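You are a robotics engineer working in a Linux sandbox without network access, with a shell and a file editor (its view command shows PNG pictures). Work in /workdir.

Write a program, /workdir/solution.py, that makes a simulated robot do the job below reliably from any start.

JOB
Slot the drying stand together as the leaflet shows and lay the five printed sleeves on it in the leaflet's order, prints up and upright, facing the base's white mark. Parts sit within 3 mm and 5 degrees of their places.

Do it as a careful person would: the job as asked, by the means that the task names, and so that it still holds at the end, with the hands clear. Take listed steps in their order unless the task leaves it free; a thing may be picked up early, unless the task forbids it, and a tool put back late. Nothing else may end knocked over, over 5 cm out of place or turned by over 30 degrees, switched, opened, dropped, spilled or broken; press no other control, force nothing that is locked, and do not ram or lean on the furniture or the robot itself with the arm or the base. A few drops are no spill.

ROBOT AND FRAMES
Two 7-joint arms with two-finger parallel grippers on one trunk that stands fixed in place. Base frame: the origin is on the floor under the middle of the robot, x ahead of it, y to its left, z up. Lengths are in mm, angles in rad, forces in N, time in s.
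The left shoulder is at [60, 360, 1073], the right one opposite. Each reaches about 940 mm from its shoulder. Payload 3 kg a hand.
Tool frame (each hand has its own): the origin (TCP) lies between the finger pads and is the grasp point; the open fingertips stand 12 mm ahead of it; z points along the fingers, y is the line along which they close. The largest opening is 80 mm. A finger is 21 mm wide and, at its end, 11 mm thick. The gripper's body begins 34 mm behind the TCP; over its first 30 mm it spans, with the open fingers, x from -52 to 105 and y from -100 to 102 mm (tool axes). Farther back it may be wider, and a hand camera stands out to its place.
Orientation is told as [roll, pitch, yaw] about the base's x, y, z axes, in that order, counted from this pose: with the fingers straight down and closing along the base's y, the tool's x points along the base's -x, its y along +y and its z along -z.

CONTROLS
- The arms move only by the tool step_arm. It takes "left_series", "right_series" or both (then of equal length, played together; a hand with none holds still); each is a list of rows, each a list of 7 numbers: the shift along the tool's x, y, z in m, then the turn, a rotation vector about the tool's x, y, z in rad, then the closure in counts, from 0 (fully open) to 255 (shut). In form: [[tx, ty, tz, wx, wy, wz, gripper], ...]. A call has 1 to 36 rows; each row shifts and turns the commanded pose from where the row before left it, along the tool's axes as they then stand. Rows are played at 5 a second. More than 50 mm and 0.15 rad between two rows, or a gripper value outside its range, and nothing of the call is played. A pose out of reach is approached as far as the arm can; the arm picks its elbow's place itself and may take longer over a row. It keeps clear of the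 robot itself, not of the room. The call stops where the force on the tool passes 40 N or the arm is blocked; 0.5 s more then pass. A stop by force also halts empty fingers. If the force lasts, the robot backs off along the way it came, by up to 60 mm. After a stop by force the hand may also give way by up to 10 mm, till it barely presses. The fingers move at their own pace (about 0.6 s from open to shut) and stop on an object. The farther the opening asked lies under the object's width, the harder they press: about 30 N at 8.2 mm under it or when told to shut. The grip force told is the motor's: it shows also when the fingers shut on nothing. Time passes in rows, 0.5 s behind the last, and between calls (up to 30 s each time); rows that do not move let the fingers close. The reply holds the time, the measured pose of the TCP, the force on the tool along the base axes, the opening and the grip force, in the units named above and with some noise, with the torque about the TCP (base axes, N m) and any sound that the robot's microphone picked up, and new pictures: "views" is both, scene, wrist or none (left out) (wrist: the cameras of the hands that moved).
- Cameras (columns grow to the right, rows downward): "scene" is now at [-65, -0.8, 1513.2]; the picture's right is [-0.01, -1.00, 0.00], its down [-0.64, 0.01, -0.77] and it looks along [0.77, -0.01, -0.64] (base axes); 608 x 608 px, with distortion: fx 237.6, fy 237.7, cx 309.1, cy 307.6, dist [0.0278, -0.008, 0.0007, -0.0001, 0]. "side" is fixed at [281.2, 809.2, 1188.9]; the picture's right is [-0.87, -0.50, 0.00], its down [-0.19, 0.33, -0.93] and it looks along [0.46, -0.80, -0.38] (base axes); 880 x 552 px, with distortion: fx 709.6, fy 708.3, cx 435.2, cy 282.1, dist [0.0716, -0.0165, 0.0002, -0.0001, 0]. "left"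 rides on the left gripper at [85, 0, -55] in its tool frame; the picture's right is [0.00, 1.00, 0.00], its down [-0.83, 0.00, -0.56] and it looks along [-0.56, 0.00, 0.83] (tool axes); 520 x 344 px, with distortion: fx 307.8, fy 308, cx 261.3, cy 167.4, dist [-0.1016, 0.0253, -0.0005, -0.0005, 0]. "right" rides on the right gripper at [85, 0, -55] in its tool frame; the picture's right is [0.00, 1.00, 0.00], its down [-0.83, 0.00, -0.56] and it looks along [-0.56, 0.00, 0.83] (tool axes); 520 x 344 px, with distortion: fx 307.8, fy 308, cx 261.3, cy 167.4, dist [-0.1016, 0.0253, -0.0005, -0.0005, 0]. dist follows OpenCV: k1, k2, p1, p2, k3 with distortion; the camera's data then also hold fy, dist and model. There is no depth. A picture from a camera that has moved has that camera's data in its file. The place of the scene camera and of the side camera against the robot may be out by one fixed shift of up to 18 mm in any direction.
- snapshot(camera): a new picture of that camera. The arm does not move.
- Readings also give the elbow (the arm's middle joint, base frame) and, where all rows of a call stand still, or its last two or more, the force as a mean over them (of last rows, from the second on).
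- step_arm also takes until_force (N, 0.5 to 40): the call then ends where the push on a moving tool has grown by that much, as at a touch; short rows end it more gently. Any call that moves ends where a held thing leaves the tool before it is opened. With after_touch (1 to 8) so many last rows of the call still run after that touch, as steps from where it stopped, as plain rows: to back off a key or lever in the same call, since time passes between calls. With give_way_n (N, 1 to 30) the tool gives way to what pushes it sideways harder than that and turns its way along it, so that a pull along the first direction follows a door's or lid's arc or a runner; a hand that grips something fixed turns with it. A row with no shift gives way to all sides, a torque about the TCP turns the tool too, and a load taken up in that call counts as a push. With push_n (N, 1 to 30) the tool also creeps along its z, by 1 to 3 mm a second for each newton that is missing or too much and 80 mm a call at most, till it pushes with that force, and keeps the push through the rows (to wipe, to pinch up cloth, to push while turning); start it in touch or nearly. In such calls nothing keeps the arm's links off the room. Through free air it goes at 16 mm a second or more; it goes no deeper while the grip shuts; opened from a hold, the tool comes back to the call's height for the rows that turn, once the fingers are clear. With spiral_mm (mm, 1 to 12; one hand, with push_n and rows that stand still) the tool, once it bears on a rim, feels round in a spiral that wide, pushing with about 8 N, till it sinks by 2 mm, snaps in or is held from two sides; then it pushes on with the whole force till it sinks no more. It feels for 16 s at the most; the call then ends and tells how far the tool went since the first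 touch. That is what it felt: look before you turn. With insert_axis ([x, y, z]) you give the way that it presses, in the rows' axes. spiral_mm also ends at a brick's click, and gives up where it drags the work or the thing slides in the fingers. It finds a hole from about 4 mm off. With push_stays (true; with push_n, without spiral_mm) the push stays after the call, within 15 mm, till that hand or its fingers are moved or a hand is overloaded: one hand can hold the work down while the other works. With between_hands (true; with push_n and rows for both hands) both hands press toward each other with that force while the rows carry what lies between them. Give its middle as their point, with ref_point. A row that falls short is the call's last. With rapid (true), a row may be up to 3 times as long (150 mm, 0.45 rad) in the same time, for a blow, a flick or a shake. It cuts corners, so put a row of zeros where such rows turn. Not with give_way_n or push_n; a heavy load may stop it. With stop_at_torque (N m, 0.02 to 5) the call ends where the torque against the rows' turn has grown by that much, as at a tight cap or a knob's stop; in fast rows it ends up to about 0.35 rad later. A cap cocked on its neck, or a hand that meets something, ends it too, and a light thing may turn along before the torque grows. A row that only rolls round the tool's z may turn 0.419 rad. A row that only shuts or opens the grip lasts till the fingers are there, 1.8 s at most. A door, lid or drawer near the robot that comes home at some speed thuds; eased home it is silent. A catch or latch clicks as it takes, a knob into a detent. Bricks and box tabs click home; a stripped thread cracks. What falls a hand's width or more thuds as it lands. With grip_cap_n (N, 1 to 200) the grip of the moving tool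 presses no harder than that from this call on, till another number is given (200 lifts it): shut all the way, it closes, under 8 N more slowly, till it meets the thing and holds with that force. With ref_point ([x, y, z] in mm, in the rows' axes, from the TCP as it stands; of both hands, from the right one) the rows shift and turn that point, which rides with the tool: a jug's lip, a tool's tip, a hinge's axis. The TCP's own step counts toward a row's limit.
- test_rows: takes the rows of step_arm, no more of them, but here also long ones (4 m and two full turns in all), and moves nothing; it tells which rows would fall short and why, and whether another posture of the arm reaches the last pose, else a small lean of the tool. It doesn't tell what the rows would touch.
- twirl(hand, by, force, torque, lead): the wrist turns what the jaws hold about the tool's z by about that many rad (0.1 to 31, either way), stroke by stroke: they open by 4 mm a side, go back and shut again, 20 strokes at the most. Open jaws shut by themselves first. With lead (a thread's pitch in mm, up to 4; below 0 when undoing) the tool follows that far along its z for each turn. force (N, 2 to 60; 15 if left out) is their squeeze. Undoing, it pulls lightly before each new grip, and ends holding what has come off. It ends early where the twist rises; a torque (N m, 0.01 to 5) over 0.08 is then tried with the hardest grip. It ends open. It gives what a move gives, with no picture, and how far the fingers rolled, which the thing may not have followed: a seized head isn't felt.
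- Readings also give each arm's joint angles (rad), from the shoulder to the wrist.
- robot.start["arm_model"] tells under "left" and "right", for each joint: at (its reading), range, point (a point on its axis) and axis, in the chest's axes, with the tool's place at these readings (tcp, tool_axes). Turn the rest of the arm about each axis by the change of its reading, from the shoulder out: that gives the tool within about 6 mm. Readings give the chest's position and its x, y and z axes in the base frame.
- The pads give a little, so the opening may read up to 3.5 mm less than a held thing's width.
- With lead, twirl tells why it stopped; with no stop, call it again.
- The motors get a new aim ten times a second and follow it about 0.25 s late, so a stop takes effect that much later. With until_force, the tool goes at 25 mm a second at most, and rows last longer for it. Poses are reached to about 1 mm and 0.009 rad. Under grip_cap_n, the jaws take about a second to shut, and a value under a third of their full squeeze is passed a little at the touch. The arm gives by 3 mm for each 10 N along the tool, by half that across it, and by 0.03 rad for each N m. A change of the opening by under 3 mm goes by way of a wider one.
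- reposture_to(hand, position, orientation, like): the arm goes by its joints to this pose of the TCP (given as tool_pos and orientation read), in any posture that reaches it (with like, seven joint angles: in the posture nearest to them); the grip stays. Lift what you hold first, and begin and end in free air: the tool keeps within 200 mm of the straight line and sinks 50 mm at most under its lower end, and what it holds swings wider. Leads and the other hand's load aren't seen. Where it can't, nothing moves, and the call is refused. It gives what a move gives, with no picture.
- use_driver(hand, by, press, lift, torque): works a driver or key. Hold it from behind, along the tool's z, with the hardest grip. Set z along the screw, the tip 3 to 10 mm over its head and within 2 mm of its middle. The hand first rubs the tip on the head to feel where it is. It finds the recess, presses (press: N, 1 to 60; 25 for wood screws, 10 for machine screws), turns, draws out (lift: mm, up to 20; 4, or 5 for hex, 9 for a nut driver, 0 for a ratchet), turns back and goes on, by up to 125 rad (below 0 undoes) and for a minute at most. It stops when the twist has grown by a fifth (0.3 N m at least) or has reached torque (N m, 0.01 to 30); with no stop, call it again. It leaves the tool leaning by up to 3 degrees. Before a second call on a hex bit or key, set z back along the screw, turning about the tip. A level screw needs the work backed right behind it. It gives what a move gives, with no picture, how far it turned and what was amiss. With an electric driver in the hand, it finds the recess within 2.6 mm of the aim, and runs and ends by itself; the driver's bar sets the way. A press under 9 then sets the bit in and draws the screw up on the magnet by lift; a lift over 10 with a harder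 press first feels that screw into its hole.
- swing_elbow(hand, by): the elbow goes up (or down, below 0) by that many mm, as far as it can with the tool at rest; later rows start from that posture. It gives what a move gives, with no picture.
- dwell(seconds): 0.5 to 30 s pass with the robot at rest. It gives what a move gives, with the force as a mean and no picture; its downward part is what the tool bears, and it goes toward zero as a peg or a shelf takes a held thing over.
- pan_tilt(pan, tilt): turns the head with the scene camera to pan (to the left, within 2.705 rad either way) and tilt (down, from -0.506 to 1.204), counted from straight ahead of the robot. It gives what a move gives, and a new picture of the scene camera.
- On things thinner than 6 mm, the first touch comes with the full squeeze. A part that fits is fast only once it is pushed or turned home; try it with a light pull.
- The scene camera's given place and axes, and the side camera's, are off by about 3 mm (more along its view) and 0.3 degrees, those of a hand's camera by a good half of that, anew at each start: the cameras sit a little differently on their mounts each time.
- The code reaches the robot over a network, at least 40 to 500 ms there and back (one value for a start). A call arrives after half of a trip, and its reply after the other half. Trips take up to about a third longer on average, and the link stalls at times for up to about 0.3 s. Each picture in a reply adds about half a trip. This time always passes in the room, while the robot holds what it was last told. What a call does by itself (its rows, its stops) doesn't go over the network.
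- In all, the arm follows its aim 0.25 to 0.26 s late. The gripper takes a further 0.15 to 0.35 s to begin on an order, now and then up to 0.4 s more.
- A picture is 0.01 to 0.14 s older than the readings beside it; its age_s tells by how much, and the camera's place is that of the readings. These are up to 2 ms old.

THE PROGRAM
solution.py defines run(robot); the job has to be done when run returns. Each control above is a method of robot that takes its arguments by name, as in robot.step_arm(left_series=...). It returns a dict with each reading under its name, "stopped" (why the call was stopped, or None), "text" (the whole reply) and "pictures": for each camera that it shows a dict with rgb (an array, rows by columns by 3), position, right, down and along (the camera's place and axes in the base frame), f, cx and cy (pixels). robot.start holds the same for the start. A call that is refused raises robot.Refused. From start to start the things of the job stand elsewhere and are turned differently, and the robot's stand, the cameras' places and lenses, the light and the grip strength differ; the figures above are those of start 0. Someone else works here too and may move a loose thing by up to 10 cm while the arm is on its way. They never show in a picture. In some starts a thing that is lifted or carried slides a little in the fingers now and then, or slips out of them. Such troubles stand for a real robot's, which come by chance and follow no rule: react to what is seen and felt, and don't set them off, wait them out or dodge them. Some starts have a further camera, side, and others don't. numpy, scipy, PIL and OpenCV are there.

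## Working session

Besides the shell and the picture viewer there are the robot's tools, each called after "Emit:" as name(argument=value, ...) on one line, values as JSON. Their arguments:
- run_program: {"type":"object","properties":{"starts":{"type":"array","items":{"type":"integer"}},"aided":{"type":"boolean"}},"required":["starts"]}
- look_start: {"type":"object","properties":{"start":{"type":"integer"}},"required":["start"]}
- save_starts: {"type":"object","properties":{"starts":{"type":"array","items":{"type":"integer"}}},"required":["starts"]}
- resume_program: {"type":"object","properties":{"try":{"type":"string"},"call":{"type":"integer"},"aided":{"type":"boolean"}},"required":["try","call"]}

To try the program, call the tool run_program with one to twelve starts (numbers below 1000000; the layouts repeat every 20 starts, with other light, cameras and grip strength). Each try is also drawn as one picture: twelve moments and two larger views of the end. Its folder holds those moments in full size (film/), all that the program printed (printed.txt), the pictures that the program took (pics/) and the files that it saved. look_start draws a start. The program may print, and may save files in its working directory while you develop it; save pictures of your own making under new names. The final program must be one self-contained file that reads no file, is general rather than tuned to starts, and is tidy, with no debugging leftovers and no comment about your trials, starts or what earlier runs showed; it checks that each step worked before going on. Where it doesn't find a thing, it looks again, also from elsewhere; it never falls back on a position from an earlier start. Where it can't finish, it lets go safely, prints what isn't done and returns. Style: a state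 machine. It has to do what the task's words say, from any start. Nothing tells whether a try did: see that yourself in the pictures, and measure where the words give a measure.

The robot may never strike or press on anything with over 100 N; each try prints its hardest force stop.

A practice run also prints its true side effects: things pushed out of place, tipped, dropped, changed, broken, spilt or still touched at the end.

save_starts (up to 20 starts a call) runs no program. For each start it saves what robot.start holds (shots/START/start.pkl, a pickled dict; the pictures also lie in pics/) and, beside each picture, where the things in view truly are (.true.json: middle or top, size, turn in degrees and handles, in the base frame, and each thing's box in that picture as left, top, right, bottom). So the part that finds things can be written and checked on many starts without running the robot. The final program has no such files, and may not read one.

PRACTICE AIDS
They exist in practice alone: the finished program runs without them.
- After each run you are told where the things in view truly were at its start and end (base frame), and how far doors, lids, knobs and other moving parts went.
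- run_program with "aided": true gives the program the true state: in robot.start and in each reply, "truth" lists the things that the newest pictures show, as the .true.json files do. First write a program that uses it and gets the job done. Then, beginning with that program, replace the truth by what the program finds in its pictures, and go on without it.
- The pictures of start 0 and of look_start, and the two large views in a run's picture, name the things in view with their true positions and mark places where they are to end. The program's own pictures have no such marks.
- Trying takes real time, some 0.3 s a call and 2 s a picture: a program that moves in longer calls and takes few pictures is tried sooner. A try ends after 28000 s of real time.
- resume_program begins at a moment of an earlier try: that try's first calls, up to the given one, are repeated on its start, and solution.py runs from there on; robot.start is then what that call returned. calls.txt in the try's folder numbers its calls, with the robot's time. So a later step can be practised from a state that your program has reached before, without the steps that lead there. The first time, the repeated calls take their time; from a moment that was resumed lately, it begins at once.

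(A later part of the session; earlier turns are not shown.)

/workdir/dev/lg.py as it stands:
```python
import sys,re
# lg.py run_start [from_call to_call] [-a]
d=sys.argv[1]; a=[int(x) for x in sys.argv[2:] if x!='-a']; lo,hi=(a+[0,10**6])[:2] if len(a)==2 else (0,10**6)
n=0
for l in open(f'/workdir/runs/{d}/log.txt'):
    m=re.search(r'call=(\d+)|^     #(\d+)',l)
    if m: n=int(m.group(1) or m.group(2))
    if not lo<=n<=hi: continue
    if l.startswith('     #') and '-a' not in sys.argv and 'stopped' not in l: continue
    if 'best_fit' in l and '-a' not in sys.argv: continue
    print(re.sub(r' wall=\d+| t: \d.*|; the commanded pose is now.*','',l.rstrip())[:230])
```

Emit:
run_program(starts=[100,112,120,121,122,123,130,132,138,140])

```text
start 100: the program ran to its end; ended at 940 s after 555 calls; force stops 0; side effects: none; picture: runs/024_start100/film.png
truly, at the start (base frame, mm): stand base middle [730.0, -9.0, 753.0], turned -4.0 degrees; cross bearer middle [762.0, 274.0, 772.0], turned 0.0 degrees; cross bearer middle [762.0, 238.0, 772.0], turned 0.0 degrees; cross bearer middle [762.0, 202.0, 772.0], turned 0.0 degrees; toothed rail middle [762.0, 346.0, 776.0], turned 0.0 degrees; side guard middle [762.0, 418.0, 776.0], turned 0.0 degrees; toothed rail middle [762.0, 310.0, 776.0], turned 0.0 degrees; side guard middle [762.0, 382.0, 776.0], turned 0.0 degrees; orange printed sleeve middle [842.0, -330.0, 759.0], turned -93.0 degrees; green printed sleeve middle [639.0, -318.0, 759.0], turned -93.0 degrees; purple printed sleeve middle [910.0, -333.0, 759.0], turned -93.0 degrees; red printed sleeve middle [775.0, -326.0, 759.0], turned -93.0 degrees; blue printed sleeve middle [707.0, -322.0, 759.0], turned -93.0 degrees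; sleeve board middle [775.0, -326.0, 749.0], turned -93.0 degrees; slat board middle [762.0, 310.0, 749.0], turned -90.0 degrees
truly, at the end (base frame, mm): stand base middle [711.0, -6.0, 753.0], turned -3.0 degrees; cross bearer middle [706.0, -106.0, 779.0], turned -3.0 degrees; cross bearer middle [711.0, -6.0, 779.0], turned -3.0 degrees; cross bearer middle [716.0, 93.0, 779.0], turned -3.0 degrees; toothed rail middle [781.0, -10.0, 803.0], turned 87.0 degrees; side guard middle [844.0, -13.0, 803.0], turned -93.0 degrees; toothed rail middle [641.0, -2.0, 803.0], turned 87.0 degrees; side guard middle [578.0, 1.0, 803.0], turned -93.0 degrees; orange printed sleeve middle [705.0, -103.0, 821.0], turned -3.0 degrees; green printed sleeve middle [709.0, -53.0, 821.0], turned -3.0 degrees; purple printed sleeve middle [712.0, -3.0, 821.0], turned -3.0 degrees; red printed sleeve middle [715.0, 47.0, 821.0], turned -3.0 degrees; blue printed sleeve middle [717.0, 97.0, 821.0], turned -3.0 degrees
all done

start 112: the program ran to its end; ended at 615 s after 413 calls; force stops 0; side effects: none; picture: runs/024_start112/film.png
truly, at the start (base frame, mm): stand base middle [591.0, 154.0, 753.0], turned -90.0 degrees; cross bearer middle [577.0, 420.0, 772.0], turned -2.0 degrees; cross bearer middle [576.0, 384.0, 772.0], turned -2.0 degrees; cross bearer middle [575.0, 348.0, 772.0], turned -2.0 degrees; toothed rail middle [579.0, 492.0, 776.0], turned -2.0 degrees; side guard middle [581.0, 564.0, 776.0], turned -2.0 degrees; toothed rail middle [578.0, 456.0, 776.0], turned -2.0 degrees; side guard middle [580.0, 528.0, 776.0], turned -2.0 degrees; orange printed sleeve middle [629.0, -162.0, 759.0], turned -85.0 degrees; green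 printed sleeve middle [426.0, -181.0, 759.0], turned -85.0 degrees; purple printed sleeve middle [697.0, -156.0, 759.0], turned -85.0 degrees; red printed sleeve middle [562.0, -168.0, 759.0], turned -85.0 degrees; blue printed sleeve middle [494.0, -175.0, 759.0], turned -85.0 degrees; sleeve board middle [562.0, -168.0, 749.0], turned -85.0 degrees; slat board middle [578.0, 456.0, 749.0], turned -92.0 degrees
truly, at the end (base frame, mm): stand base middle [591.0, 154.0, 753.0], turned -90.0 degrees; cross bearer middle [491.0, 154.0, 779.0], turned -90.0 degrees; cross bearer middle [591.0, 154.0, 779.0], turned -90.0 degrees; cross bearer middle [691.0, 153.0, 779.0], turned -90.0 degrees; toothed rail middle [590.0, 84.0, 803.0], turned 0.0 degrees; side guard middle [590.0, 20.0, 803.0], turned 0.0 degrees; toothed rail middle [592.0, 223.0, 803.0], turned 0.0 degrees; side guard middle [592.0, 287.0, 803.0], turned 0.0 degrees; orange printed sleeve middle [494.0, 153.0, 821.0], turned -91.0 degrees; green printed sleeve middle [544.0, 154.0, 821.0], turned -91.0 degrees; purple printed sleeve middle [594.0, 153.0, 821.0], turned -91.0 degrees; red printed sleeve middle [644.0, 153.0, 821.0], turned -91.0 degrees; blue printed sleeve middle [694.0, 152.0, 821.0], turned -91.0 degrees; slat board middle [578.0, 456.0, 749.0], turned -92.0 degrees
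all done

start 120: the program ran to its end; ended at 1046 s after 542 calls; force stops 0; side effects: none; picture: runs/024_start120/film.png
truly, at the start (base frame, mm): stand base middle [730.0, -10.0, 753.0], turned -4.0 degrees; cross bearer middle [762.0, 274.0, 772.0], turned 0.0 degrees; cross bearer middle [762.0, 238.0, 772.0], turned 0.0 degrees; cross bearer middle [762.0, 202.0, 772.0], turned 0.0 degrees; toothed rail middle [762.0, 346.0, 776.0], turned 0.0 degrees; side guard middle [762.0, 418.0, 776.0], turned 0.0 degrees; toothed rail middle [762.0, 310.0, 776.0], turned 0.0 degrees; side guard middle [762.0, 382.0, 776.0], turned 0.0 degrees; orange printed sleeve middle [842.0, -330.0, 759.0], turned -93.0 degrees; green printed sleeve middle [639.0, -319.0, 759.0], turned -93.0 degrees; purple printed sleeve middle [910.0, -334.0, 759.0], turned -93.0 degrees; red printed sleeve middle [774.0, -326.0, 759.0], turned -93.0 degrees; blue printed sleeve middle [707.0, -322.0, 759.0], turned -93.0 degrees; slat board middle [762.0, 310.0, 749.0], turned -90.0 degrees; sleeve board middle [774.0, -326.0, 749.0], turned -93.0 degrees
truly, at the end (base frame, mm): stand base middle [724.0, -8.0, 753.0], turned -3.0 degrees; cross bearer middle [718.0, -107.0, 779.0], turned -3.0 degrees; cross bearer middle [725.0, -8.0, 779.0], turned -3.0 degrees; cross bearer middle [730.0, 92.0, 779.0], turned -3.0 degrees; toothed rail middle [794.0, -12.0, 803.0], turned 87.0 degrees; side guard middle [857.0, -15.0, 803.0], turned -93.0 degrees; toothed rail middle [654.0, -4.0, 803.0], turned 87.0 degrees; side guard middle [592.0, 0.0, 803.0], turned -93.0 degrees; orange printed sleeve middle [719.0, -104.0, 821.0], turned -3.0 degrees; green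 printed sleeve middle [722.0, -54.0, 821.0], turned -3.0 degrees; purple printed sleeve middle [725.0, -4.0, 821.0], turned -3.0 degrees; red printed sleeve middle [728.0, 46.0, 821.0], turned -3.0 degrees; blue printed sleeve middle [731.0, 95.0, 821.0], turned -3.0 degrees
all done

start 121: the program ran to its end; ended at 745 s after 434 calls; force stops 0; side effects: none; picture: runs/024_start121/film.png
truly, at the start (base frame, mm): stand base middle [459.0, 39.0, 753.0], turned -91.0 degrees; cross bearer middle [462.0, 324.0, 772.0], turned 0.0 degrees; cross bearer middle [462.0, 288.0, 772.0], turned 0.0 degrees; cross bearer middle [462.0, 252.0, 772.0], turned 0.0 degrees; toothed rail middle [462.0, 396.0, 776.0], turned 0.0 degrees; side guard middle [462.0, 468.0, 776.0], turned 0.0 degrees; toothed rail middle [462.0, 360.0, 776.0], turned 0.0 degrees; side guard middle [462.0, 432.0, 776.0], turned 0.0 degrees; orange printed sleeve middle [528.0, -263.0, 759.0], turned -90.0 degrees; green printed sleeve middle [324.0, -263.0, 759.0], turned -90.0 degrees; purple printed sleeve middle [596.0, -263.0, 759.0], turned -90.0 degrees; red printed sleeve middle [460.0, -263.0, 759.0], turned -90.0 degrees; blue printed sleeve middle [392.0, -263.0, 759.0], turned -90.0 degrees; sleeve board middle [460.0, -263.0, 749.0], turned -90.0 degrees; slat board middle [462.0, 360.0, 749.0], turned -90.0 degrees; leaflet middle [798.0, 75.0, 873.0], turned -92.0 degrees
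truly, at the end (base frame, mm): stand base middle [459.0, 39.0, 753.0], turned -91.0 degrees; cross bearer middle [359.0, 41.0, 779.0], turned -91.0 degrees; cross bearer middle [459.0, 39.0, 779.0], turned -91.0 degrees; cross bearer middle [559.0, 37.0, 779.0], turned -91.0 degrees; toothed rail middle [457.0, -31.0, 803.0], turned -1.0 degrees; side guard middle [456.0, -94.0, 803.0], turned -1.0 degrees; toothed rail middle [460.0, 109.0, 803.0], turned -1.0 degrees; side guard middle [460.0, 172.0, 803.0], turned -1.0 degrees; orange printed sleeve middle [362.0, 42.0, 821.0], turned -91.0 degrees; green printed sleeve middle [412.0, 39.0, 821.0], turned -91.0 degrees; purple printed sleeve middle [462.0, 37.0, 821.0], turned -91.0 degrees; red printed sleeve middle [512.0, 37.0, 821.0], turned -91.0 degrees; blue printed sleeve middle [562.0, 35.0, 821.0], turned -91.0 degrees; slat board middle [462.0, 360.0, 749.0], turned -90.0 degrees; sleeve board middle [460.0, -263.0, 749.0], turned -90.0 degrees
all done

start 122: the program ran to its end; ended at 760 s after 417 calls; force stops 0; side effects: none; picture: runs/024_start122/film.png
truly, at the start (base frame, mm): stand base middle [503.0, 105.0, 753.0], turned -90.0 degrees; cross bearer middle [522.0, 373.0, 772.0], turned -2.0 degrees; cross bearer middle [521.0, 337.0, 772.0], turned -2.0 degrees; cross bearer middle [519.0, 301.0, 772.0], turned -2.0 degrees; toothed rail middle [525.0, 445.0, 776.0], turned -2.0 degrees; side guard middle [527.0, 517.0, 776.0], turned -2.0 degrees; toothed rail middle [523.0, 409.0, 776.0], turned -2.0 degrees; side guard middle [526.0, 481.0, 776.0], turned -2.0 degrees; orange printed sleeve middle [600.0, -211.0, 759.0], turned -95.0 degrees;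 green printed sleeve middle [397.0, -193.0, 759.0], turned -95.0 degrees; purple printed sleeve middle [668.0, -217.0, 759.0], turned -95.0 degrees; red printed sleeve middle [532.0, -205.0, 759.0], turned -95.0 degrees; blue printed sleeve middle [465.0, -199.0, 759.0], turned -95.0 degrees; slat board middle [523.0, 409.0, 749.0], turned -92.0 degrees; sleeve board middle [532.0, -205.0, 749.0], turned -95.0 degrees; leaflet middle [840.0, 79.0, 873.0], turned -88.0 degrees
truly, at the end (base frame, mm): stand base middle [503.0, 105.0, 753.0], turned -90.0 degrees; cross bearer middle [402.0, 104.0, 779.0], turned -90.0 degrees; cross bearer middle [502.0, 104.0, 779.0], turned -90.0 degrees; cross bearer middle [603.0, 105.0, 779.0], turned -90.0 degrees; toothed rail middle [502.0, 34.0, 803.0], turned 0.0 degrees; side guard middle [503.0, -29.0, 803.0], turned 0.0 degrees; toothed rail middle [503.0, 174.0, 803.0], turned 0.0 degrees; side guard middle [503.0, 237.0, 803.0], turned 0.0 degrees; orange printed sleeve middle [406.0, 103.0, 821.0], turned -90.0 degrees; green printed sleeve middle [456.0, 104.0, 821.0], turned -90.0 degrees; purple printed sleeve middle [506.0, 103.0, 821.0], turned -90.0 degrees; red printed sleeve middle [556.0, 104.0, 821.0], turned -90.0 degrees; blue printed sleeve middle [606.0, 104.0, 821.0], turned -90.0 degrees; slat board middle [523.0, 409.0, 749.0], turned -92.0 degrees; sleeve board middle [532.0, -205.0, 749.0], turned -95.0 degrees
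all done

start 123: the program ran to its end; ended at 703 s after 439 calls; force stops 0; side effects: none; picture: runs/024_start123/film.png
truly, at the start (base frame, mm): stand base middle [598.0, -50.0, 753.0], turned -91.0 degrees; cross bearer middle [621.0, 224.0, 772.0], turned 0.0 degrees; cross bearer middle [621.0, 188.0, 772.0], turned 0.0 degrees; cross bearer middle [620.0, 152.0, 772.0], turned 0.0 degrees; toothed rail middle [621.0, 296.0, 776.0], turned 0.0 degrees; side guard middle [621.0, 368.0, 776.0], turned 0.0 degrees; toothed rail middle [621.0, 260.0, 776.0], turned 0.0 degrees; side guard middle [621.0, 332.0, 776.0], turned 0.0 degrees; orange printed sleeve middle [682.0, -378.0, 759.0], turned -87.0 degrees; green printed sleeve middle [478.0, -390.0, 759.0], turned -87.0 degrees; purple printed sleeve middle [750.0, -375.0, 759.0], turned -87.0 degrees; red printed sleeve middle [614.0, -382.0, 759.0], turned -87.0 degrees; blue printed sleeve middle [546.0, -386.0, 759.0], turned -87.0 degrees; slat board middle [621.0, 260.0, 749.0], turned -90.0 degrees; sleeve board middle [614.0, -382.0, 749.0], turned -87.0 degrees; leaflet middle [928.0, -23.0, 873.0], turned -92.0 degrees
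truly, at the end (base frame, mm): stand base middle [598.0, -50.0, 753.0], turned -91.0 degrees; cross bearer middle [498.0, -49.0, 779.0], turned -91.0 degrees; cross bearer middle [598.0, -51.0, 779.0], turned -91.0 degrees; cross bearer middle [698.0, -52.0, 779.0], turned -91.0 degrees; toothed rail middle [597.0, -120.0, 803.0], turned -1.0 degrees; side guard middle [597.0, -184.0, 803.0], turned -1.0 degrees; toothed rail middle [599.0, 19.0, 803.0], turned -1.0 degrees; side guard middle [600.0, 82.0, 803.0], turned -1.0 degrees; orange printed sleeve middle [502.0, -49.0, 821.0], turned -91.0 degrees; green printed sleeve middle [552.0, -51.0, 821.0], turned -91.0 degrees; purple printed sleeve middle [602.0, -52.0, 821.0], turned -91.0 degrees; red printed sleeve middle [652.0, -52.0, 821.0], turned -91.0 degrees; blue printed sleeve middle [702.0, -52.0, 821.0], turned -91.0 degrees; sleeve board middle [614.0, -382.0, 749.0], turned -87.0 degrees
all done

start 130: the program ran to its end; ended at 948 s after 526 calls; force stops 0; side effects: none; picture: runs/024_start130/film.png
truly, at the start (base frame, mm): stand base middle [594.0, 147.0, 753.0], turned -92.0 degrees; cross bearer middle [603.0, 422.0, 772.0], turned -1.0 degrees; cross bearer middle [602.0, 386.0, 772.0], turned -1.0 degrees; cross bearer middle [602.0, 350.0, 772.0], turned -1.0 degrees; toothed rail middle [604.0, 494.0, 776.0], turned -1.0 degrees; side guard middle [605.0, 566.0, 776.0], turned -1.0 degrees; toothed rail middle [603.0, 458.0, 776.0], turned -1.0 degrees; side guard middle [604.0, 530.0, 776.0], turned -1.0 degrees; orange printed sleeve middle [702.0, -181.0, 759.0], turned -95.0 degrees; green printed sleeve middle [499.0, -162.0, 759.0], turned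 -95.0 degrees; purple printed sleeve middle [770.0, -188.0, 759.0], turned -95.0 degrees; red printed sleeve middle [634.0, -175.0, 759.0], turned -95.0 degrees; blue printed sleeve middle [566.0, -169.0, 759.0], turned -95.0 degrees; slat board middle [603.0, 458.0, 749.0], turned -91.0 degrees; sleeve board middle [634.0, -175.0, 749.0], turned -95.0 degrees
truly, at the end (base frame, mm): stand base middle [594.0, 147.0, 753.0], turned -91.0 degrees; cross bearer middle [494.0, 149.0, 779.0], turned -91.0 degrees; cross bearer middle [594.0, 147.0, 779.0], turned -91.0 degrees; cross bearer middle [694.0, 144.0, 779.0], turned -91.0 degrees; toothed rail middle [593.0, 77.0, 803.0], turned -1.0 degrees; side guard middle [592.0, 14.0, 803.0], turned 179.0 degrees; toothed rail middle [596.0, 217.0, 803.0], turned -1.0 degrees; side guard middle [597.0, 279.0, 803.0], turned -1.0 degrees; orange printed sleeve middle [498.0, 148.0, 821.0], turned -91.0 degrees; green printed sleeve middle [547.0, 146.0, 821.0], turned -91.0 degrees; purple printed sleeve middle [597.0, 145.0, 821.0], turned -91.0 degrees; red printed sleeve middle [647.0, 145.0, 821.0], turned -91.0 degrees; blue printed sleeve middle [697.0, 144.0, 821.0], turned -91.0 degrees; slat board middle [603.0, 458.0, 749.0], turned -91.0 degrees
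carry: the guard has left the fingers
carry: the guard has left the fingers
all done

start 132: the program ran to its end; ended at 794 s after 441 calls; force stops 0; side effects: none; picture: runs/024_start132/film.png
truly, at the start (base frame, mm): stand base middle [591.0, 154.0, 753.0], turned -90.0 degrees; cross bearer middle [577.0, 420.0, 772.0], turned -2.0 degrees; cross bearer middle [576.0, 384.0, 772.0], turned -2.0 degrees; cross bearer middle [575.0, 348.0, 772.0], turned -2.0 degrees; toothed rail middle [579.0, 492.0, 776.0], turned -2.0 degrees; side guard middle [581.0, 564.0, 776.0], turned -2.0 degrees; toothed rail middle [578.0, 456.0, 776.0], turned -2.0 degrees; side guard middle [580.0, 528.0, 776.0], turned -2.0 degrees; orange printed sleeve middle [629.0, -162.0, 759.0], turned -85.0 degrees; green printed sleeve middle [426.0, -181.0, 759.0], turned -85.0 degrees; purple printed sleeve middle [697.0, -156.0, 759.0], turned -85.0 degrees; red printed sleeve middle [562.0, -168.0, 759.0], turned -85.0 degrees; blue printed sleeve middle [494.0, -175.0, 759.0], turned -85.0 degrees; sleeve board middle [562.0, -168.0, 749.0], turned -85.0 degrees; slat board middle [578.0, 456.0, 749.0], turned -92.0 degrees; leaflet middle [913.0, 137.0, 873.0], turned -90.0 degrees
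truly, at the end (base frame, mm): stand base middle [591.0, 154.0, 753.0], turned -90.0 degrees; cross bearer middle [491.0, 155.0, 779.0], turned -90.0 degrees; cross bearer middle [591.0, 154.0, 779.0], turned -90.0 degrees; cross bearer middle [691.0, 154.0, 779.0], turned -90.0 degrees; toothed rail middle [590.0, 84.0, 803.0], turned 0.0 degrees; side guard middle [590.0, 21.0, 803.0], turned 0.0 degrees; toothed rail middle [591.0, 224.0, 803.0], turned 0.0 degrees; side guard middle [592.0, 287.0, 803.0], turned 0.0 degrees; orange printed sleeve middle [494.0, 154.0, 821.0], turned -90.0 degrees; green printed sleeve middle [544.0, 154.0, 821.0], turned -90.0 degrees; purple printed sleeve middle [594.0, 154.0, 821.0], turned -90.0 degrees; red printed sleeve middle [644.0, 153.0, 821.0], turned -90.0 degrees; blue printed sleeve middle [694.0, 154.0, 821.0], turned -90.0 degrees; slat board middle [578.0, 456.0, 749.0], turned -92.0 degrees
all done

start 138: the program ran to its end; ended at 860 s after 530 calls; force stops 0; side effects: none; picture: runs/024_start138/film.png
truly, at the start (base frame, mm): stand base middle [574.0, 60.0, 753.0], turned 88.0 degrees; cross bearer middle [612.0, 324.0, 772.0], turned 0.0 degrees; cross bearer middle [612.0, 288.0, 772.0], turned 0.0 degrees; cross bearer middle [612.0, 252.0, 772.0], turned 0.0 degrees; toothed rail middle [612.0, 396.0, 776.0], turned 0.0 degrees; side guard middle [612.0, 468.0, 776.0], turned 0.0 degrees; toothed rail middle [612.0, 360.0, 776.0], turned 0.0 degrees; side guard middle [612.0, 432.0, 776.0], turned 0.0 degrees; orange printed sleeve middle [691.0, -281.0, 759.0], turned -90.0 degrees; green printed sleeve middle [487.0, -282.0, 759.0], turned -90.0 degrees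; purple printed sleeve middle [759.0, -280.0, 759.0], turned -90.0 degrees; red printed sleeve middle [623.0, -281.0, 759.0], turned -90.0 degrees; blue printed sleeve middle [555.0, -282.0, 759.0], turned -90.0 degrees; slat board middle [612.0, 360.0, 749.0], turned -90.0 degrees; sleeve board middle [623.0, -281.0, 749.0], turned -90.0 degrees; green t-shirt middle [648.0, 688.0, 766.0]
truly, at the end (base frame, mm): stand base middle [574.0, 60.0, 753.0], turned 88.0 degrees; cross bearer middle [474.0, 63.0, 779.0], turned -92.0 degrees; cross bearer middle [574.0, 60.0, 779.0], turned -92.0 degrees; cross bearer middle [674.0, 57.0, 779.0], turned 88.0 degrees; toothed rail middle [571.0, -10.0, 803.0], turned 178.0 degrees; side guard middle [569.0, -73.0, 803.0], turned -2.0 degrees; toothed rail middle [576.0, 129.0, 803.0], turned 178.0 degrees; side guard middle [578.0, 193.0, 803.0], turned -2.0 degrees; orange printed sleeve middle [671.0, 57.0, 821.0], turned 88.0 degrees; green printed sleeve middle [621.0, 59.0, 821.0], turned 88.0 degrees; purple printed sleeve middle [571.0, 60.0, 821.0], turned 88.0 degrees; red printed sleeve middle [521.0, 62.0, 821.0], turned 88.0 degrees; blue printed sleeve middle [471.0, 63.0, 821.0], turned 88.0 degrees; slat board middle [612.0, 360.0, 749.0], turned -90.0 degrees
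carry: the bearer has left the fingers
pick: the fingers have met something beside the bearer
carry: the green has left the fingers
all done

start 140: the program ran to its end; ended at 758 s after 472 calls; force stops 0; side effects: none; picture: runs/024_start140/film.png
truly, at the start (base frame, mm): stand base middle [730.0, -9.0, 753.0], turned -4.0 degrees; cross bearer middle [762.0, 274.0, 772.0], turned 0.0 degrees; cross bearer middle [762.0, 238.0, 772.0], turned 0.0 degrees; cross bearer middle [762.0, 202.0, 772.0], turned 0.0 degrees; toothed rail middle [762.0, 346.0, 776.0], turned 0.0 degrees; side guard middle [762.0, 418.0, 776.0], turned 0.0 degrees; toothed rail middle [762.0, 310.0, 776.0], turned 0.0 degrees; side guard middle [762.0, 382.0, 776.0], turned 0.0 degrees; orange printed sleeve middle [842.0, -330.0, 759.0], turned -93.0 degrees; green printed sleeve middle [639.0, -318.0, 759.0], turned -93.0 degrees; purple printed sleeve middle [910.0, -333.0, 759.0], turned -93.0 degrees; red printed sleeve middle [775.0, -326.0, 759.0], turned -93.0 degrees; blue printed sleeve middle [707.0, -322.0, 759.0], turned -93.0 degrees; green t-shirt middle [798.0, 638.0, 766.0]; sleeve board middle [775.0, -326.0, 749.0], turned -93.0 degrees
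truly, at the end (base frame, mm): stand base middle [687.0, -8.0, 753.0], turned -4.0 degrees; cross bearer middle [680.0, -108.0, 779.0], turned 176.0 degrees; cross bearer middle [687.0, -9.0, 779.0], turned -4.0 degrees; cross bearer middle [694.0, 91.0, 779.0], turned -4.0 degrees; toothed rail middle [757.0, -14.0, 803.0], turned 86.0 degrees; side guard middle [820.0, -18.0, 803.0], turned -94.0 degrees; toothed rail middle [617.0, -4.0, 803.0], turned 86.0 degrees; side guard middle [555.0, 0.0, 803.0], turned -94.0 degrees; orange printed sleeve middle [842.0, -330.0, 759.0], turned -93.0 degrees; green printed sleeve middle [639.0, -318.0, 759.0], turned -93.0 degrees; purple printed sleeve middle [910.0, -333.0, 759.0], turned -93.0 degrees; red printed sleeve middle [775.0, -326.0, 759.0], turned -93.0 degrees; blue printed sleeve middle [705.0, -322.0, 759.0], turned -92.0 degrees
carry: the bearer has left the fingers
seat: the blue does not go in
seat: the right arm has not arrived: None
recover: the right arm has not arrived: None
recover: the right arm has not arrived: None
recover: the right arm has not arrived: None
recover: the right arm has not arrived: None
recover: the right arm has not arrived: None
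recover: the right arm has not arrived: None
recover: the right arm has not arrived: None
recover: the right arm has not arrived: None
recover: the right arm has not arrived: None
recover: the right arm has not arrived: None
not done: blue, red, purple, green, orange
```

```bash
cd /workdir; python3 dev/lg.py 024_start140 2>/dev/null | grep -i -A4 "^DRAW" | cut -c1-200; python3 dev/lg.py 024_start140 -a 2>/dev/null | awk '/^PLAN blue/{p=1} p' | grep -v best_fit | cut -c1-230 | head -75
```

```text
DRAW rail call=213 t=358.5
   draw 24 right bearer (730.3,-9.9,755.5|-3.7,0.0) [ 0.   0.  37.5]
     swing [  23.4  408.8 1392.7] [8.8, 356.2, 1392.4] [ 0.131 -0.414  0.145  2.611  0.07   0.937 -0.361] [-0.01  0.    0.   -0.    0.    0.   -0.  ] 364.3
   stand (729.5,-10.1,767.0|-3.8,0.0) 0.83
   stand (709.2,-12.0,767.0|-3.9,0.0) 0.93
--
DRAW guard call=288 t=478.0
   draw 36 left bearer (709.4,-11.4,755.5|-4.1,0.0) [ 0.   0.  37.5]
     swing [ -77.5 -397.1 1367.8] [-93.2, -345.7, 1362.1] [ 0.058 -0.726  0.288  2.89   0.309  0.773 -0.3  ] [-0.01 -0.    0.01  0.    0.01 -0.   -0.01] 483.6
   stand (709.3,-11.2,767.0|-4.0,0.0) 0.93
   stand (677.8,-9.8,767.0|-3.8,0.0) 0.93
--
DRAW blue call=337 t=560.7
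   draw -53.899999999999864 right bearer (677.6,-9.5,755.5|-3.7,0.0) [ 0.   0.  37.5]
   stand (677.4,-9.8,767.0|-3.8,0.0) 0.84
     #349 right n=11 to [731.2  -9.7 792.6] err [-44.2   0.9  -0.6] [0.19 0.05 0.01] F[7.0, 2.0, -0.4] open 8.3 g38.7 {'until_force': 25} stopped in row 4 (right hand): the force on the tool changed b
   stand (687.2,-8.9,767.0|-3.9,0.0) 0.94
PLAN blue call=380 t=625.5
   plan blue right  grip [16.   0.   4.5] [[1.0, -0.0, -0.0], [-0.0, 0.0, -1.0]] 53 slack [139, 45]
PICK blue call=381 t=625.5
     #382 right n=15 to [ 710.6 -317.1  946.7] err [ 1.1  0.9 -0.3] [ 0.13 -0.19  0.41] F[-1.1, -0.4, -0.2] open 53.0 g0.1
     #383 right n=9 to [ 706.3 -338.   822.5] err [ 0.9 -1.7  1.9] [-0.04  0.13  0.11] F[0.2, 0.4, 1.4] open 53.0 g0.1
     #384 right n=1 to [ 707.2 -339.7  824.4] err [-1.  -0.2 -0.4] [-0.  0. -0.] F[-0.9, -0.4, -0.1] open 53.0 g0.1
   refit blue [-0.30 0.15 0.16|0.15 0.18 0.01] 0.97
     #385 right n=10 to [ 706.1 -337.8  777.1] err [-1.4  2.  -0.9] [ 0.27 -0.26  0.11] F[0.3, -0.2, -0.2] open 53.0 g0.1 {'until_force': 5}
     #386 right n=1 to [ 706.1 -337.8  777.1] err [-0.8 -0.1 -0.5] [-0.11  0.05 -0.29] F[0.0, 0.2, -0.9] open 53.0 g0.1
     #387 right n=5 to [ 706.  -337.8  762.6] err [-0.1 -0.8  0.3] [ 0.    0.05 -0.29] F[-0.5, -0.2, 0.5] open 53.0 g0.1 {'until_force': 5}
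     #388 right n=3 to [ 706.  -338.   762.7] err [ 0.  -0.6  0.2] [ 0.    0.03 -0.22] F[-0.4, -0.2, -0.1] open 43.0 g18.7
     #389 right n=4 to [ 706.  -338.   787.7] err [-1.1 -1.  -0.8] [ 0.    0.03 -0.22] F[0.2, 0.0, -0.6] open 43.0 g19.4
CARRY blue call=389 t=641.9
     #390 right n=15 to [709.3 -35.3 882.3] err [-1.6 -1.  -0. ] [-0.14 -0.16 -0.07] F[-0.5, 0.0, -0.9] open 43.0 g18.6
     #391 right n=6 to [710.9  90.9 879.1] err [ 2.   1.4 -0.8] [ 0.02  0.29 -0.24] F[-0.6, -1.1, -0.4] open 43.0 g18.5
     #393 left n=9 to [ 600.6  186.8 1101.4] err [ 2.9 -2.1 -2.6] [0.6  0.44 0.02] F[0.0, -0.1, 0.1] open 80.0 g0.1
ALIGN blue call=393 t=651.3
     #394 left n=1 to [ 603.5  184.7 1098.8] err [ 0.1 -0.2  0. ] [ 0.  0. -0.] F[-0.2, 1.0, 0.6] open 80.0 g0.0
     #395 right n=1 to [712.9  92.3 878.3] err [ 0.2 -0.6  0.2] [ 0.   -0.    0.29] F[-0.8, -0.3, 0.2] open 43.0 g18.1
   held blue moved [2.28 -0.16 -17.75|0.78 -20.44 0.13] 0.92 [[0.97, 163.34], [0.9, 283.47]]
   stand (687.1,-8.9,767.0|-3.9,0.0) 0.85
SEAT blue call=395 t=653.7
     #396 right n=14 to [715.2  86.8 863.7] err [-1.8 -0.2  1.4] [-0.11 -1.42 -0.23] F[0.2, 0.7, -0.8] open 43.0 g18.2 {'until_force': 5}
     #397 right n=1 to [715.2  86.8 862.7] err [-3.  -1.2  0.1] [-0.14 -1.02 -0.23] F[0.0, -0.7, -0.9] open 43.0 g18.4
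     #398 right n=1 to [715.2  86.8 862.7] err [-2.8 -1.4  0.3] [-0.03 -1.01 -0.27] F[-0.1, -0.5, -0.4] open 43.0 g18.3
     #399 right n=1 to [715.2  86.8 862.7] err [-2.8 -1.4  0.2] [-0.03 -1.01 -0.27] F[0.8, -0.6, 1.0] open 43.0 g18.2
     #400 right n=1 to [715.2  86.8 862.7] err [-3.6 -1.9  0. ] [-0.04 -0.89 -0.27] F[-0.1, -0.1, -0.6] open 43.0 g18.8
     #401 right n=1 to [715.2  86.8 862.7] err [-4.2 -2.3 -0.2] [-0.07 -0.38 -0.27] F[-0.9, -0.1, -1.5] open 43.0 g18.0
   over [-3.94 6.93 23.84|-0.04 -0.45 -0.10]
     #402 right n=8 to [715.2  86.8 841.2] err [-4.9 -3.1  6.7] [-0.07 -0.38 -0.15] F[-0.1, -0.6, -1.1] open 43.0 g18.9 {'until_force': 4}
     #403 right n=1 to [715.2  86.8 841.2] err [-4.9 -3.6  4.1] [-0.07 -0.32 -0.04] F[0.0, 0.1, -0.1] open 43.0 g18.8
     #404 right n=1 to [715.2  86.8 841.2] err [-4.9 -3.5  4.2] [-0.07 -0.32 -0.04] F[-0.4, 0.7, -0.3] open 43.0 g18.5
     #405 right n=1 to [715.2  86.8 841.2] err [-5.2 -4.2  3.1] [-0.08 -0.21 -0.04] F[0.1, -0.2, 0.3] open 43.0 g18.9
     #406 right n=1 to [715.2  86.8 841.2] err [-4.7 -3.7  3.4] [-0.07 -0.38 -0.15] F[0.3, -1.1, 0.2] open 43.0 g18.9
     #407 right n=1 to [715.2  86.8 841.2] err [-4.9 -3.7  1.9] [-0.07 -0.32 -0.15] F[0.2, -1.6, 0.6] open 43.0 g18.1
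     #408 right n=2 to [715.2  86.8 838. ] err [-4.8 -3.1  3.8] [-0.07 -0.38 -0.15] F[-0.4, 0.8, 0.1] open 42.9 g18.2 {'until_force': 4}
   down [-4.50 -1.64 4.97|-0.04 -0.41 0.00]
   SETBACK the blue does not go in
RECOVER blue call=408 t=669.5
     #409 left n=3 to [ 603.5  184.7 1098.8] err [ 0.8 -0.   0.4] [ 0.  0. -0.] F[-0.3, -0.1, 0.0] open 80.0 g0.1
     #410 left n=4 to [ 603.5  184.7 1133.8] err [-3.1  1.2 -1.5] [0. 0. 0.] F[-0.8, 0.4, -0.2] open 80.0 g0.1
     #411 right n=3 to [714.8  86.5 868.3] err [-5.1 -2.5  2.2] [-0.05 -0.46 -0.25] F[0.4, -0.9, -1.0] open 42.9 g18.9
     #412 left n=9 to [ 320.  380. 1080.] err [0.3 2.6 1.9] [-0.29  0.   -0.  ] F[0.3, 1.2, 0.3] open 80.0 g0.0
CARRY blue call=412 t=676.0
     #413 right n=2 to [715.2  86.8 889.7] err [-3.7 -2.9  1.5] [ 0.01 -0.72  0.  ] F[-0.3, -1.0, -0.7] open 42.9 g18.5
     #415 left n=9 to [ 579.6  159.5 1101.4] err [-1.9  0.7 -4.6] [0.32 0.21 0.21] F[-0.5, 0.4, -1.2] open 80.0 g0.0
ALIGN blue call=415 t=681.7
     #416 left n=1 to [ 577.7  160.2 1096.8] err [ 1.  -1.4  0.2] [-0. -0.  0.] F[0.0, -0.3, -0.1] open 80.0 g0.1
     #417 right n=1 to [714.   85.8 890.2] err [-2.8 -1.4  0.7] [ 0.17 -0.46  0.  ] F[0.1, 0.2, -0.2] open 42.9 g18.7
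   held blue moved [1.42 -0.55 -6.96|0.47 -9.07 -0.25] 0.69 [[0.84, 182.25], [0.6, 293.01]]
   stand (687.2,-8.9,767.0|-3.8,0.0) 0.85
SEAT blue call=417 t=684.3
     #418 right n=7 to [717.1  86.1 867.2] err [-5.9 -1.7 23.7] [ 0.1  -9.03 -3.74] F[0.6, 1.1, -0.6] open 42.9 g18.7 {'until_force': 5}
     #419 right n=1 to [717.1  86.1 866.2] err [-5.9 -1.7 24.7] [ 0.1  -9.03 -3.74] F[-1.0, 0.1, 0.4] open 42.9 g18.9
     #420 right n=1 to [717.1  86.1 866.2] err [-6.7 -2.7 23.6] [-0.07 -8.42 -3.7 ] F[0.1, -1.1, 0.7] open 42.9 g18.9
   SETBACK the right arm has not arrived: None
RECOVER blue call=420 t=688.0
     #421 left n=3 to [ 577.7  160.2 1096.8] err [ 1.  -1.3  0.2] [-0. -0.  0.] F[1.3, -0.3, 0.1] open 80.0 g0.0
     #422 left n=4 to [ 577.4  160.2 1131.8] err [ 0.5 -1.7  0. ] [0. 0. 0.] F[-0.4, 0.3, 0.0] open 80.0 g0.0
     #423 right n=3 to [716.6  85.9 897.9] err [-10.3  -4.2  21.7] [ 0.05 -7.9  -3.58] F[1.0, 0.0, 0.3] open 42.9 g18.6
     #424 right n=2 to [716.6  85.9 897.9] err [-9.4 -3.3 19.5] [-0.32 -7.25 -3.27] F[1.3, 0.0, 0.5] open 42.9 g18.8
   SETBACK the right arm has not arrived: None
RECOVER blue call=424 t=692.7
     #425 left n=3 to [ 577.7  159.2 1131.8] err [ 0.4 -0.5 -0.1] [0. 0. 0.] F[0.2, 1.0, 0.0] open 80.0 g0.1
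     #426 left n=4 to [ 577.4  159.3 1166.8] err [-0.4  1.6  1.1] [ 0.  0. -0.] F[0.7, 0.2, -1.0] open 80.0 g0.1
     #427 right n=3 to [714.7  85.3 931.9] err [-10.9  -4.   15.7] [-0.25 -5.78 -2.55] F[0.4, 0.4, -0.1] open 42.9 g18.5
     #428 right n=2 to [714.7  85.3 931.9] err [-11.4  -3.9  14. ] [-0.31 -5.15 -2.43] F[0.5, 0.0, -0.3] open 42.9 g18.8
   SETBACK the right arm has not arrived: None
RECOVER blue call=428 t=697.6
     #429 left n=3 to [ 577.2  160.2 1167.4] err [-0.3  0.6  0.3] [ 0.  0. -0.] F[-0.3, -0.3, -1.0] open 80.0 g0.0
     #430 left n=4 to [ 576.9  160.2 1202.4] err [-0.3 -0.8 -0.1] [ 0.  0. -0.] F[-0.9, -0.7, 0.3] open 80.0 g0.0
     #431 right n=3 to [712.8  84.6 964.2] err [-12.3  -3.4  11.8] [-0.14 -4.42 -2.14] F[0.0, 0.4, 0.1] open 42.9 g18.3
     #432 right n=2 to [712.8  84.6 964.2] err [-12.1  -3.6  11.7] [-0.15 -4.42 -2.2 ] F[0.9, -0.2, -0.5] open 42.9 g18.9
   SETBACK the right arm has not arrived: None
RECOVER blue call=432 t=702.5
```

View /workdir/runs/024_start140/d0395_align.jpg

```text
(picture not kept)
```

View /workdir/runs/024_start140/d0417_align.jpg

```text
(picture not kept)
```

```bash
cd /workdir && for r in 024_start140 024_start100 024_start120 023_start100; do echo == $r; grep -h "until_force': 25\|  draw " runs/$r/log.txt | cut -c1-190; done; grep -h "held [a-z]* moved" runs/02[234]_*/log.txt | awk '{gsub(/[\[\]|]/," "); if ($8>2.5||$8<-2.5||$6>3||$6<-3) print}' | cut -c1-90
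```

```text
== 024_start140
   draw 24 right bearer (730.3,-9.9,755.5|-3.7,0.0) [ 0.   0.  37.5]
     #224 right n=5 to [705.4 -10.  792.8] err [ 2.2 -1.5  0.7] [-0.05 -0.59 -0.13] F[9.2, 0.7, 0.4] open 8.2 g39.0 {'until_force': 25}   
   draw 36 left bearer (709.4,-11.4,755.5|-4.1,0.0) [ 0.   0.  37.5]
     #299 left n=8 to [672.8 -10.8 792.7] err [3.9 1.2 2.4] [ 0.03 -0.69  0.12] F[9.3, 1.0, -0.6] open 8.1 g39.1 {'until_force': 25}   
   draw -53.899999999999864 right bearer (677.6,-9.5,755.5|-3.7,0.0) [ 0.   0.  37.5]
     #349 right n=11 to [731.2  -9.7 792.6] err [-44.2   0.9  -0.6] [0.19 0.05 0.01] F[7.0, 2.0, -0.4] open 8.3 g38.7 {'until_force': 25} stopped in row 4 (right hand): the force on the tool
== 024_start100
   draw 20 left bearer (728.9,-6.4,755.1|-2.9,0.0) [ 0.   0.  37.5]
     #173 left n=4 to [709.2  -6.8 792.7] err [3.9 2.  2.1] [-0.25 -0.39 -0.17] F[9.1, 0.4, 0.5] open 8.2 g37.7 {'until_force': 25}   
   draw 36 left bearer (713.5,-5.2,755.1|-2.8,0.0) [ 0.   0.  37.5]
     #250 left n=8 to [677.4  -5.9 793. ] err [4.7 1.  1.5] [ 0.07 -0.45  0.1 ] F[9.9, 2.5, 0.9] open 8.4 g38.1 {'until_force': 25}   
   draw -47.799999999999955 left bearer (681.7,-5.0,755.1|-2.8,0.0) [ 0.   0.  37.5]
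     #293 left n=10 to [730.   -4.6 793. ] err [-16.4  -1.5  -0.4] [ 0.11  0.17 -0.1 ] F[5.5, -1.6, 0.3] open 8.2 g38.0 {'until_force': 25} stopped in row 9 (left hand): the force on the too
== 024_start120
   draw 24 right bearer (730.6,-9.8,755.6|-3.6,0.0) [ 0.   0.  37.5]
     #174 right n=5 to [707.6 -10.2 792.8] err [ 3.9 -0.8  2.2] [-0.04 -0.63 -0.09] F[10.0, -0.5, 0.8] open 8.4 g32.9 {'until_force': 25}   
   draw 36 left bearer (711.0,-11.0,755.6|-3.4,0.0) [ 0.   0.  37.5]
     #251 left n=8 to [675.2 -11.3 792.8] err [4.2 1.7 1.8] [-0.09 -0.38  0.13] F[9.4, -1.2, 0.8] open 8.1 g33.6 {'until_force': 25}   
   draw -53.000000000000114 right bearer (680.4,-9.6,755.6|-3.5,0.0) [ 0.   0.  37.5]
     #295 right n=11 to [733.8  -9.6 792.8] err [-4.9  1.8 -1.4] [-0.    0.62  0.24] F[-10.4, 0.6, 1.1] open 8.2 g33.1 {'until_force': 25}   
== 023_start100
   draw 24 right bearer (730.2,-9.6,755.6|-3.7,0.0) [ 0.   0.  37.5]
     #177 right n=5 to [706.1  -9.3 793. ] err [ 4.2 -0.9  1.9] [-0.1  -0.73 -0.25] F[8.4, -0.8, 1.9] open 8.3 g38.5 {'until_force': 25}   
   draw 40 left bearer (711.2,-10.3,755.6|-4.1,0.0) [ 0.   0.  37.5]
     #252 left n=8 to [671.4 -10.2 793. ] err [4.8 1.8 1.2] [ 0.06 -0.75  0.2 ] F[10.4, 0.1, 0.3] open 8.4 g38.4 {'until_force': 25}   
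   draw -55.60000000000002 right bearer (675.8,-8.3,755.6|-3.6,0.0) [ 0.   0.  37.5]
     #297 right n=12 to [731.5  -8.4 792.7] err [-4.4  1.7 -1.3] [0.04 0.7  0.12] F[-10.7, 0.1, 0.6] open 8.3 g38.4 {'until_force': 25}   
   held bearer moved  -0.30 -0.50 -6.61 -0.63 0.22 -0.12  0.93   0.95, 244.33 ,  0.99, 62.
   held rail moved  0.62 0.17 -4.25 0.52 -1.90 0.22  0.81   0.83, 233.58 ,  1.0, 40.0  
   held blue moved  0.28 0.21 -4.37 -0.58 -2.91 0.04  0.93   0.96, 133.31 ,  0.97, 131.0  
   held red moved  -0.63 -0.01 -4.99 -1.20 -2.58 0.00  0.93   0.96, 143.95 ,  0.97, 134.0 
   held rail moved  1.97 -0.04 -4.59 0.48 -2.06 0.14  0.8   0.82, 236.52 ,  0.93, 39.0  
   held bearer moved  2.11 -0.33 -3.84 -0.39 -2.54 -0.08  0.74   0.76, 179.67 ,  0.98, 42.
   held bearer moved  0.33 -0.51 -3.73 -0.41 -0.39 0.04  0.83   0.88, 223.53 ,  0.81, 61.9
   held red moved  -0.40 -0.05 -4.77 -0.21 -2.66 0.03  0.92   0.93, 141.21 ,  1.0, 128.0  
   held green moved  -0.10 0.01 -4.03 -1.06 -2.05 0.01  0.94   0.97, 139.95 ,  1.0, 120.0 
   held bearer moved  -0.32 0.32 -3.54 0.49 -0.18 -0.02  0.81   0.83, 212.6 ,  0.89, 63.93
   held bearer moved  0.05 0.69 -4.96 0.68 0.04 0.14  0.88   0.91, 243.83 ,  0.9, 63.74  
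   held rail moved  0.19 0.38 -11.77 0.54 -0.17 0.05  0.88   0.91, 237.51 ,  0.93, 42.0  
   held guard moved  2.63 0.21 -5.04 0.15 -3.98 -0.04  0.93   0.96, 249.04 ,  1.0, 42.0  
   held guard moved  4.58 -0.12 -6.21 -0.12 0.38 -0.02  0.86   0.89, 200.6 ,  1.0, 42.0  
   held blue moved  0.46 -0.28 -5.60 -1.09 -3.08 -0.07  0.95   0.97, 133.3 ,  1.0, 135.0  
   held rail moved  2.27 0.31 -6.77 0.30 -2.59 0.15  0.89   0.94, 244.34 ,  0.86, 43.0  
   held red moved  0.59 -0.08 -5.38 3.17 -5.01 0.17  0.92   0.93, 141.95 ,  0.99, 134.0  
   held orange moved  0.01 0.20 -3.93 -2.13 -1.85 -0.04  0.88   0.9, 140.8 ,  0.93, 126.0 
   held bearer moved  -0.61 -0.46 -5.46 -0.79 -0.01 0.19  0.86   0.92, 224.64 ,  0.81, 63.
   held rail moved  1.47 -0.02 -4.16 0.80 -2.36 0.16  0.83   0.84, 220.73 ,  1.0, 39.0  
   held bearer moved  -0.01 -0.16 -5.98 -0.62 -0.10 0.10  0.8   0.81, 220.08 ,  0.92, 59.6
   held bearer moved  0.64 -0.23 -6.14 -0.75 -0.35 0.20  0.87   0.91, 222.71 ,  0.9, 61.68
   held bearer moved  0.85 0.63 -4.49 0.51 -2.63 0.22  0.82   0.84, 276.07 ,  0.92, 46.03 
   held blue moved  2.28 -0.16 -17.75 0.78 -20.44 0.13  0.92   0.97, 163.34 ,  0.9, 283.47
   held blue moved  1.42 -0.55 -6.96 0.47 -9.07 -0.25  0.69   0.84, 182.25 ,  0.6, 293.01 
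```

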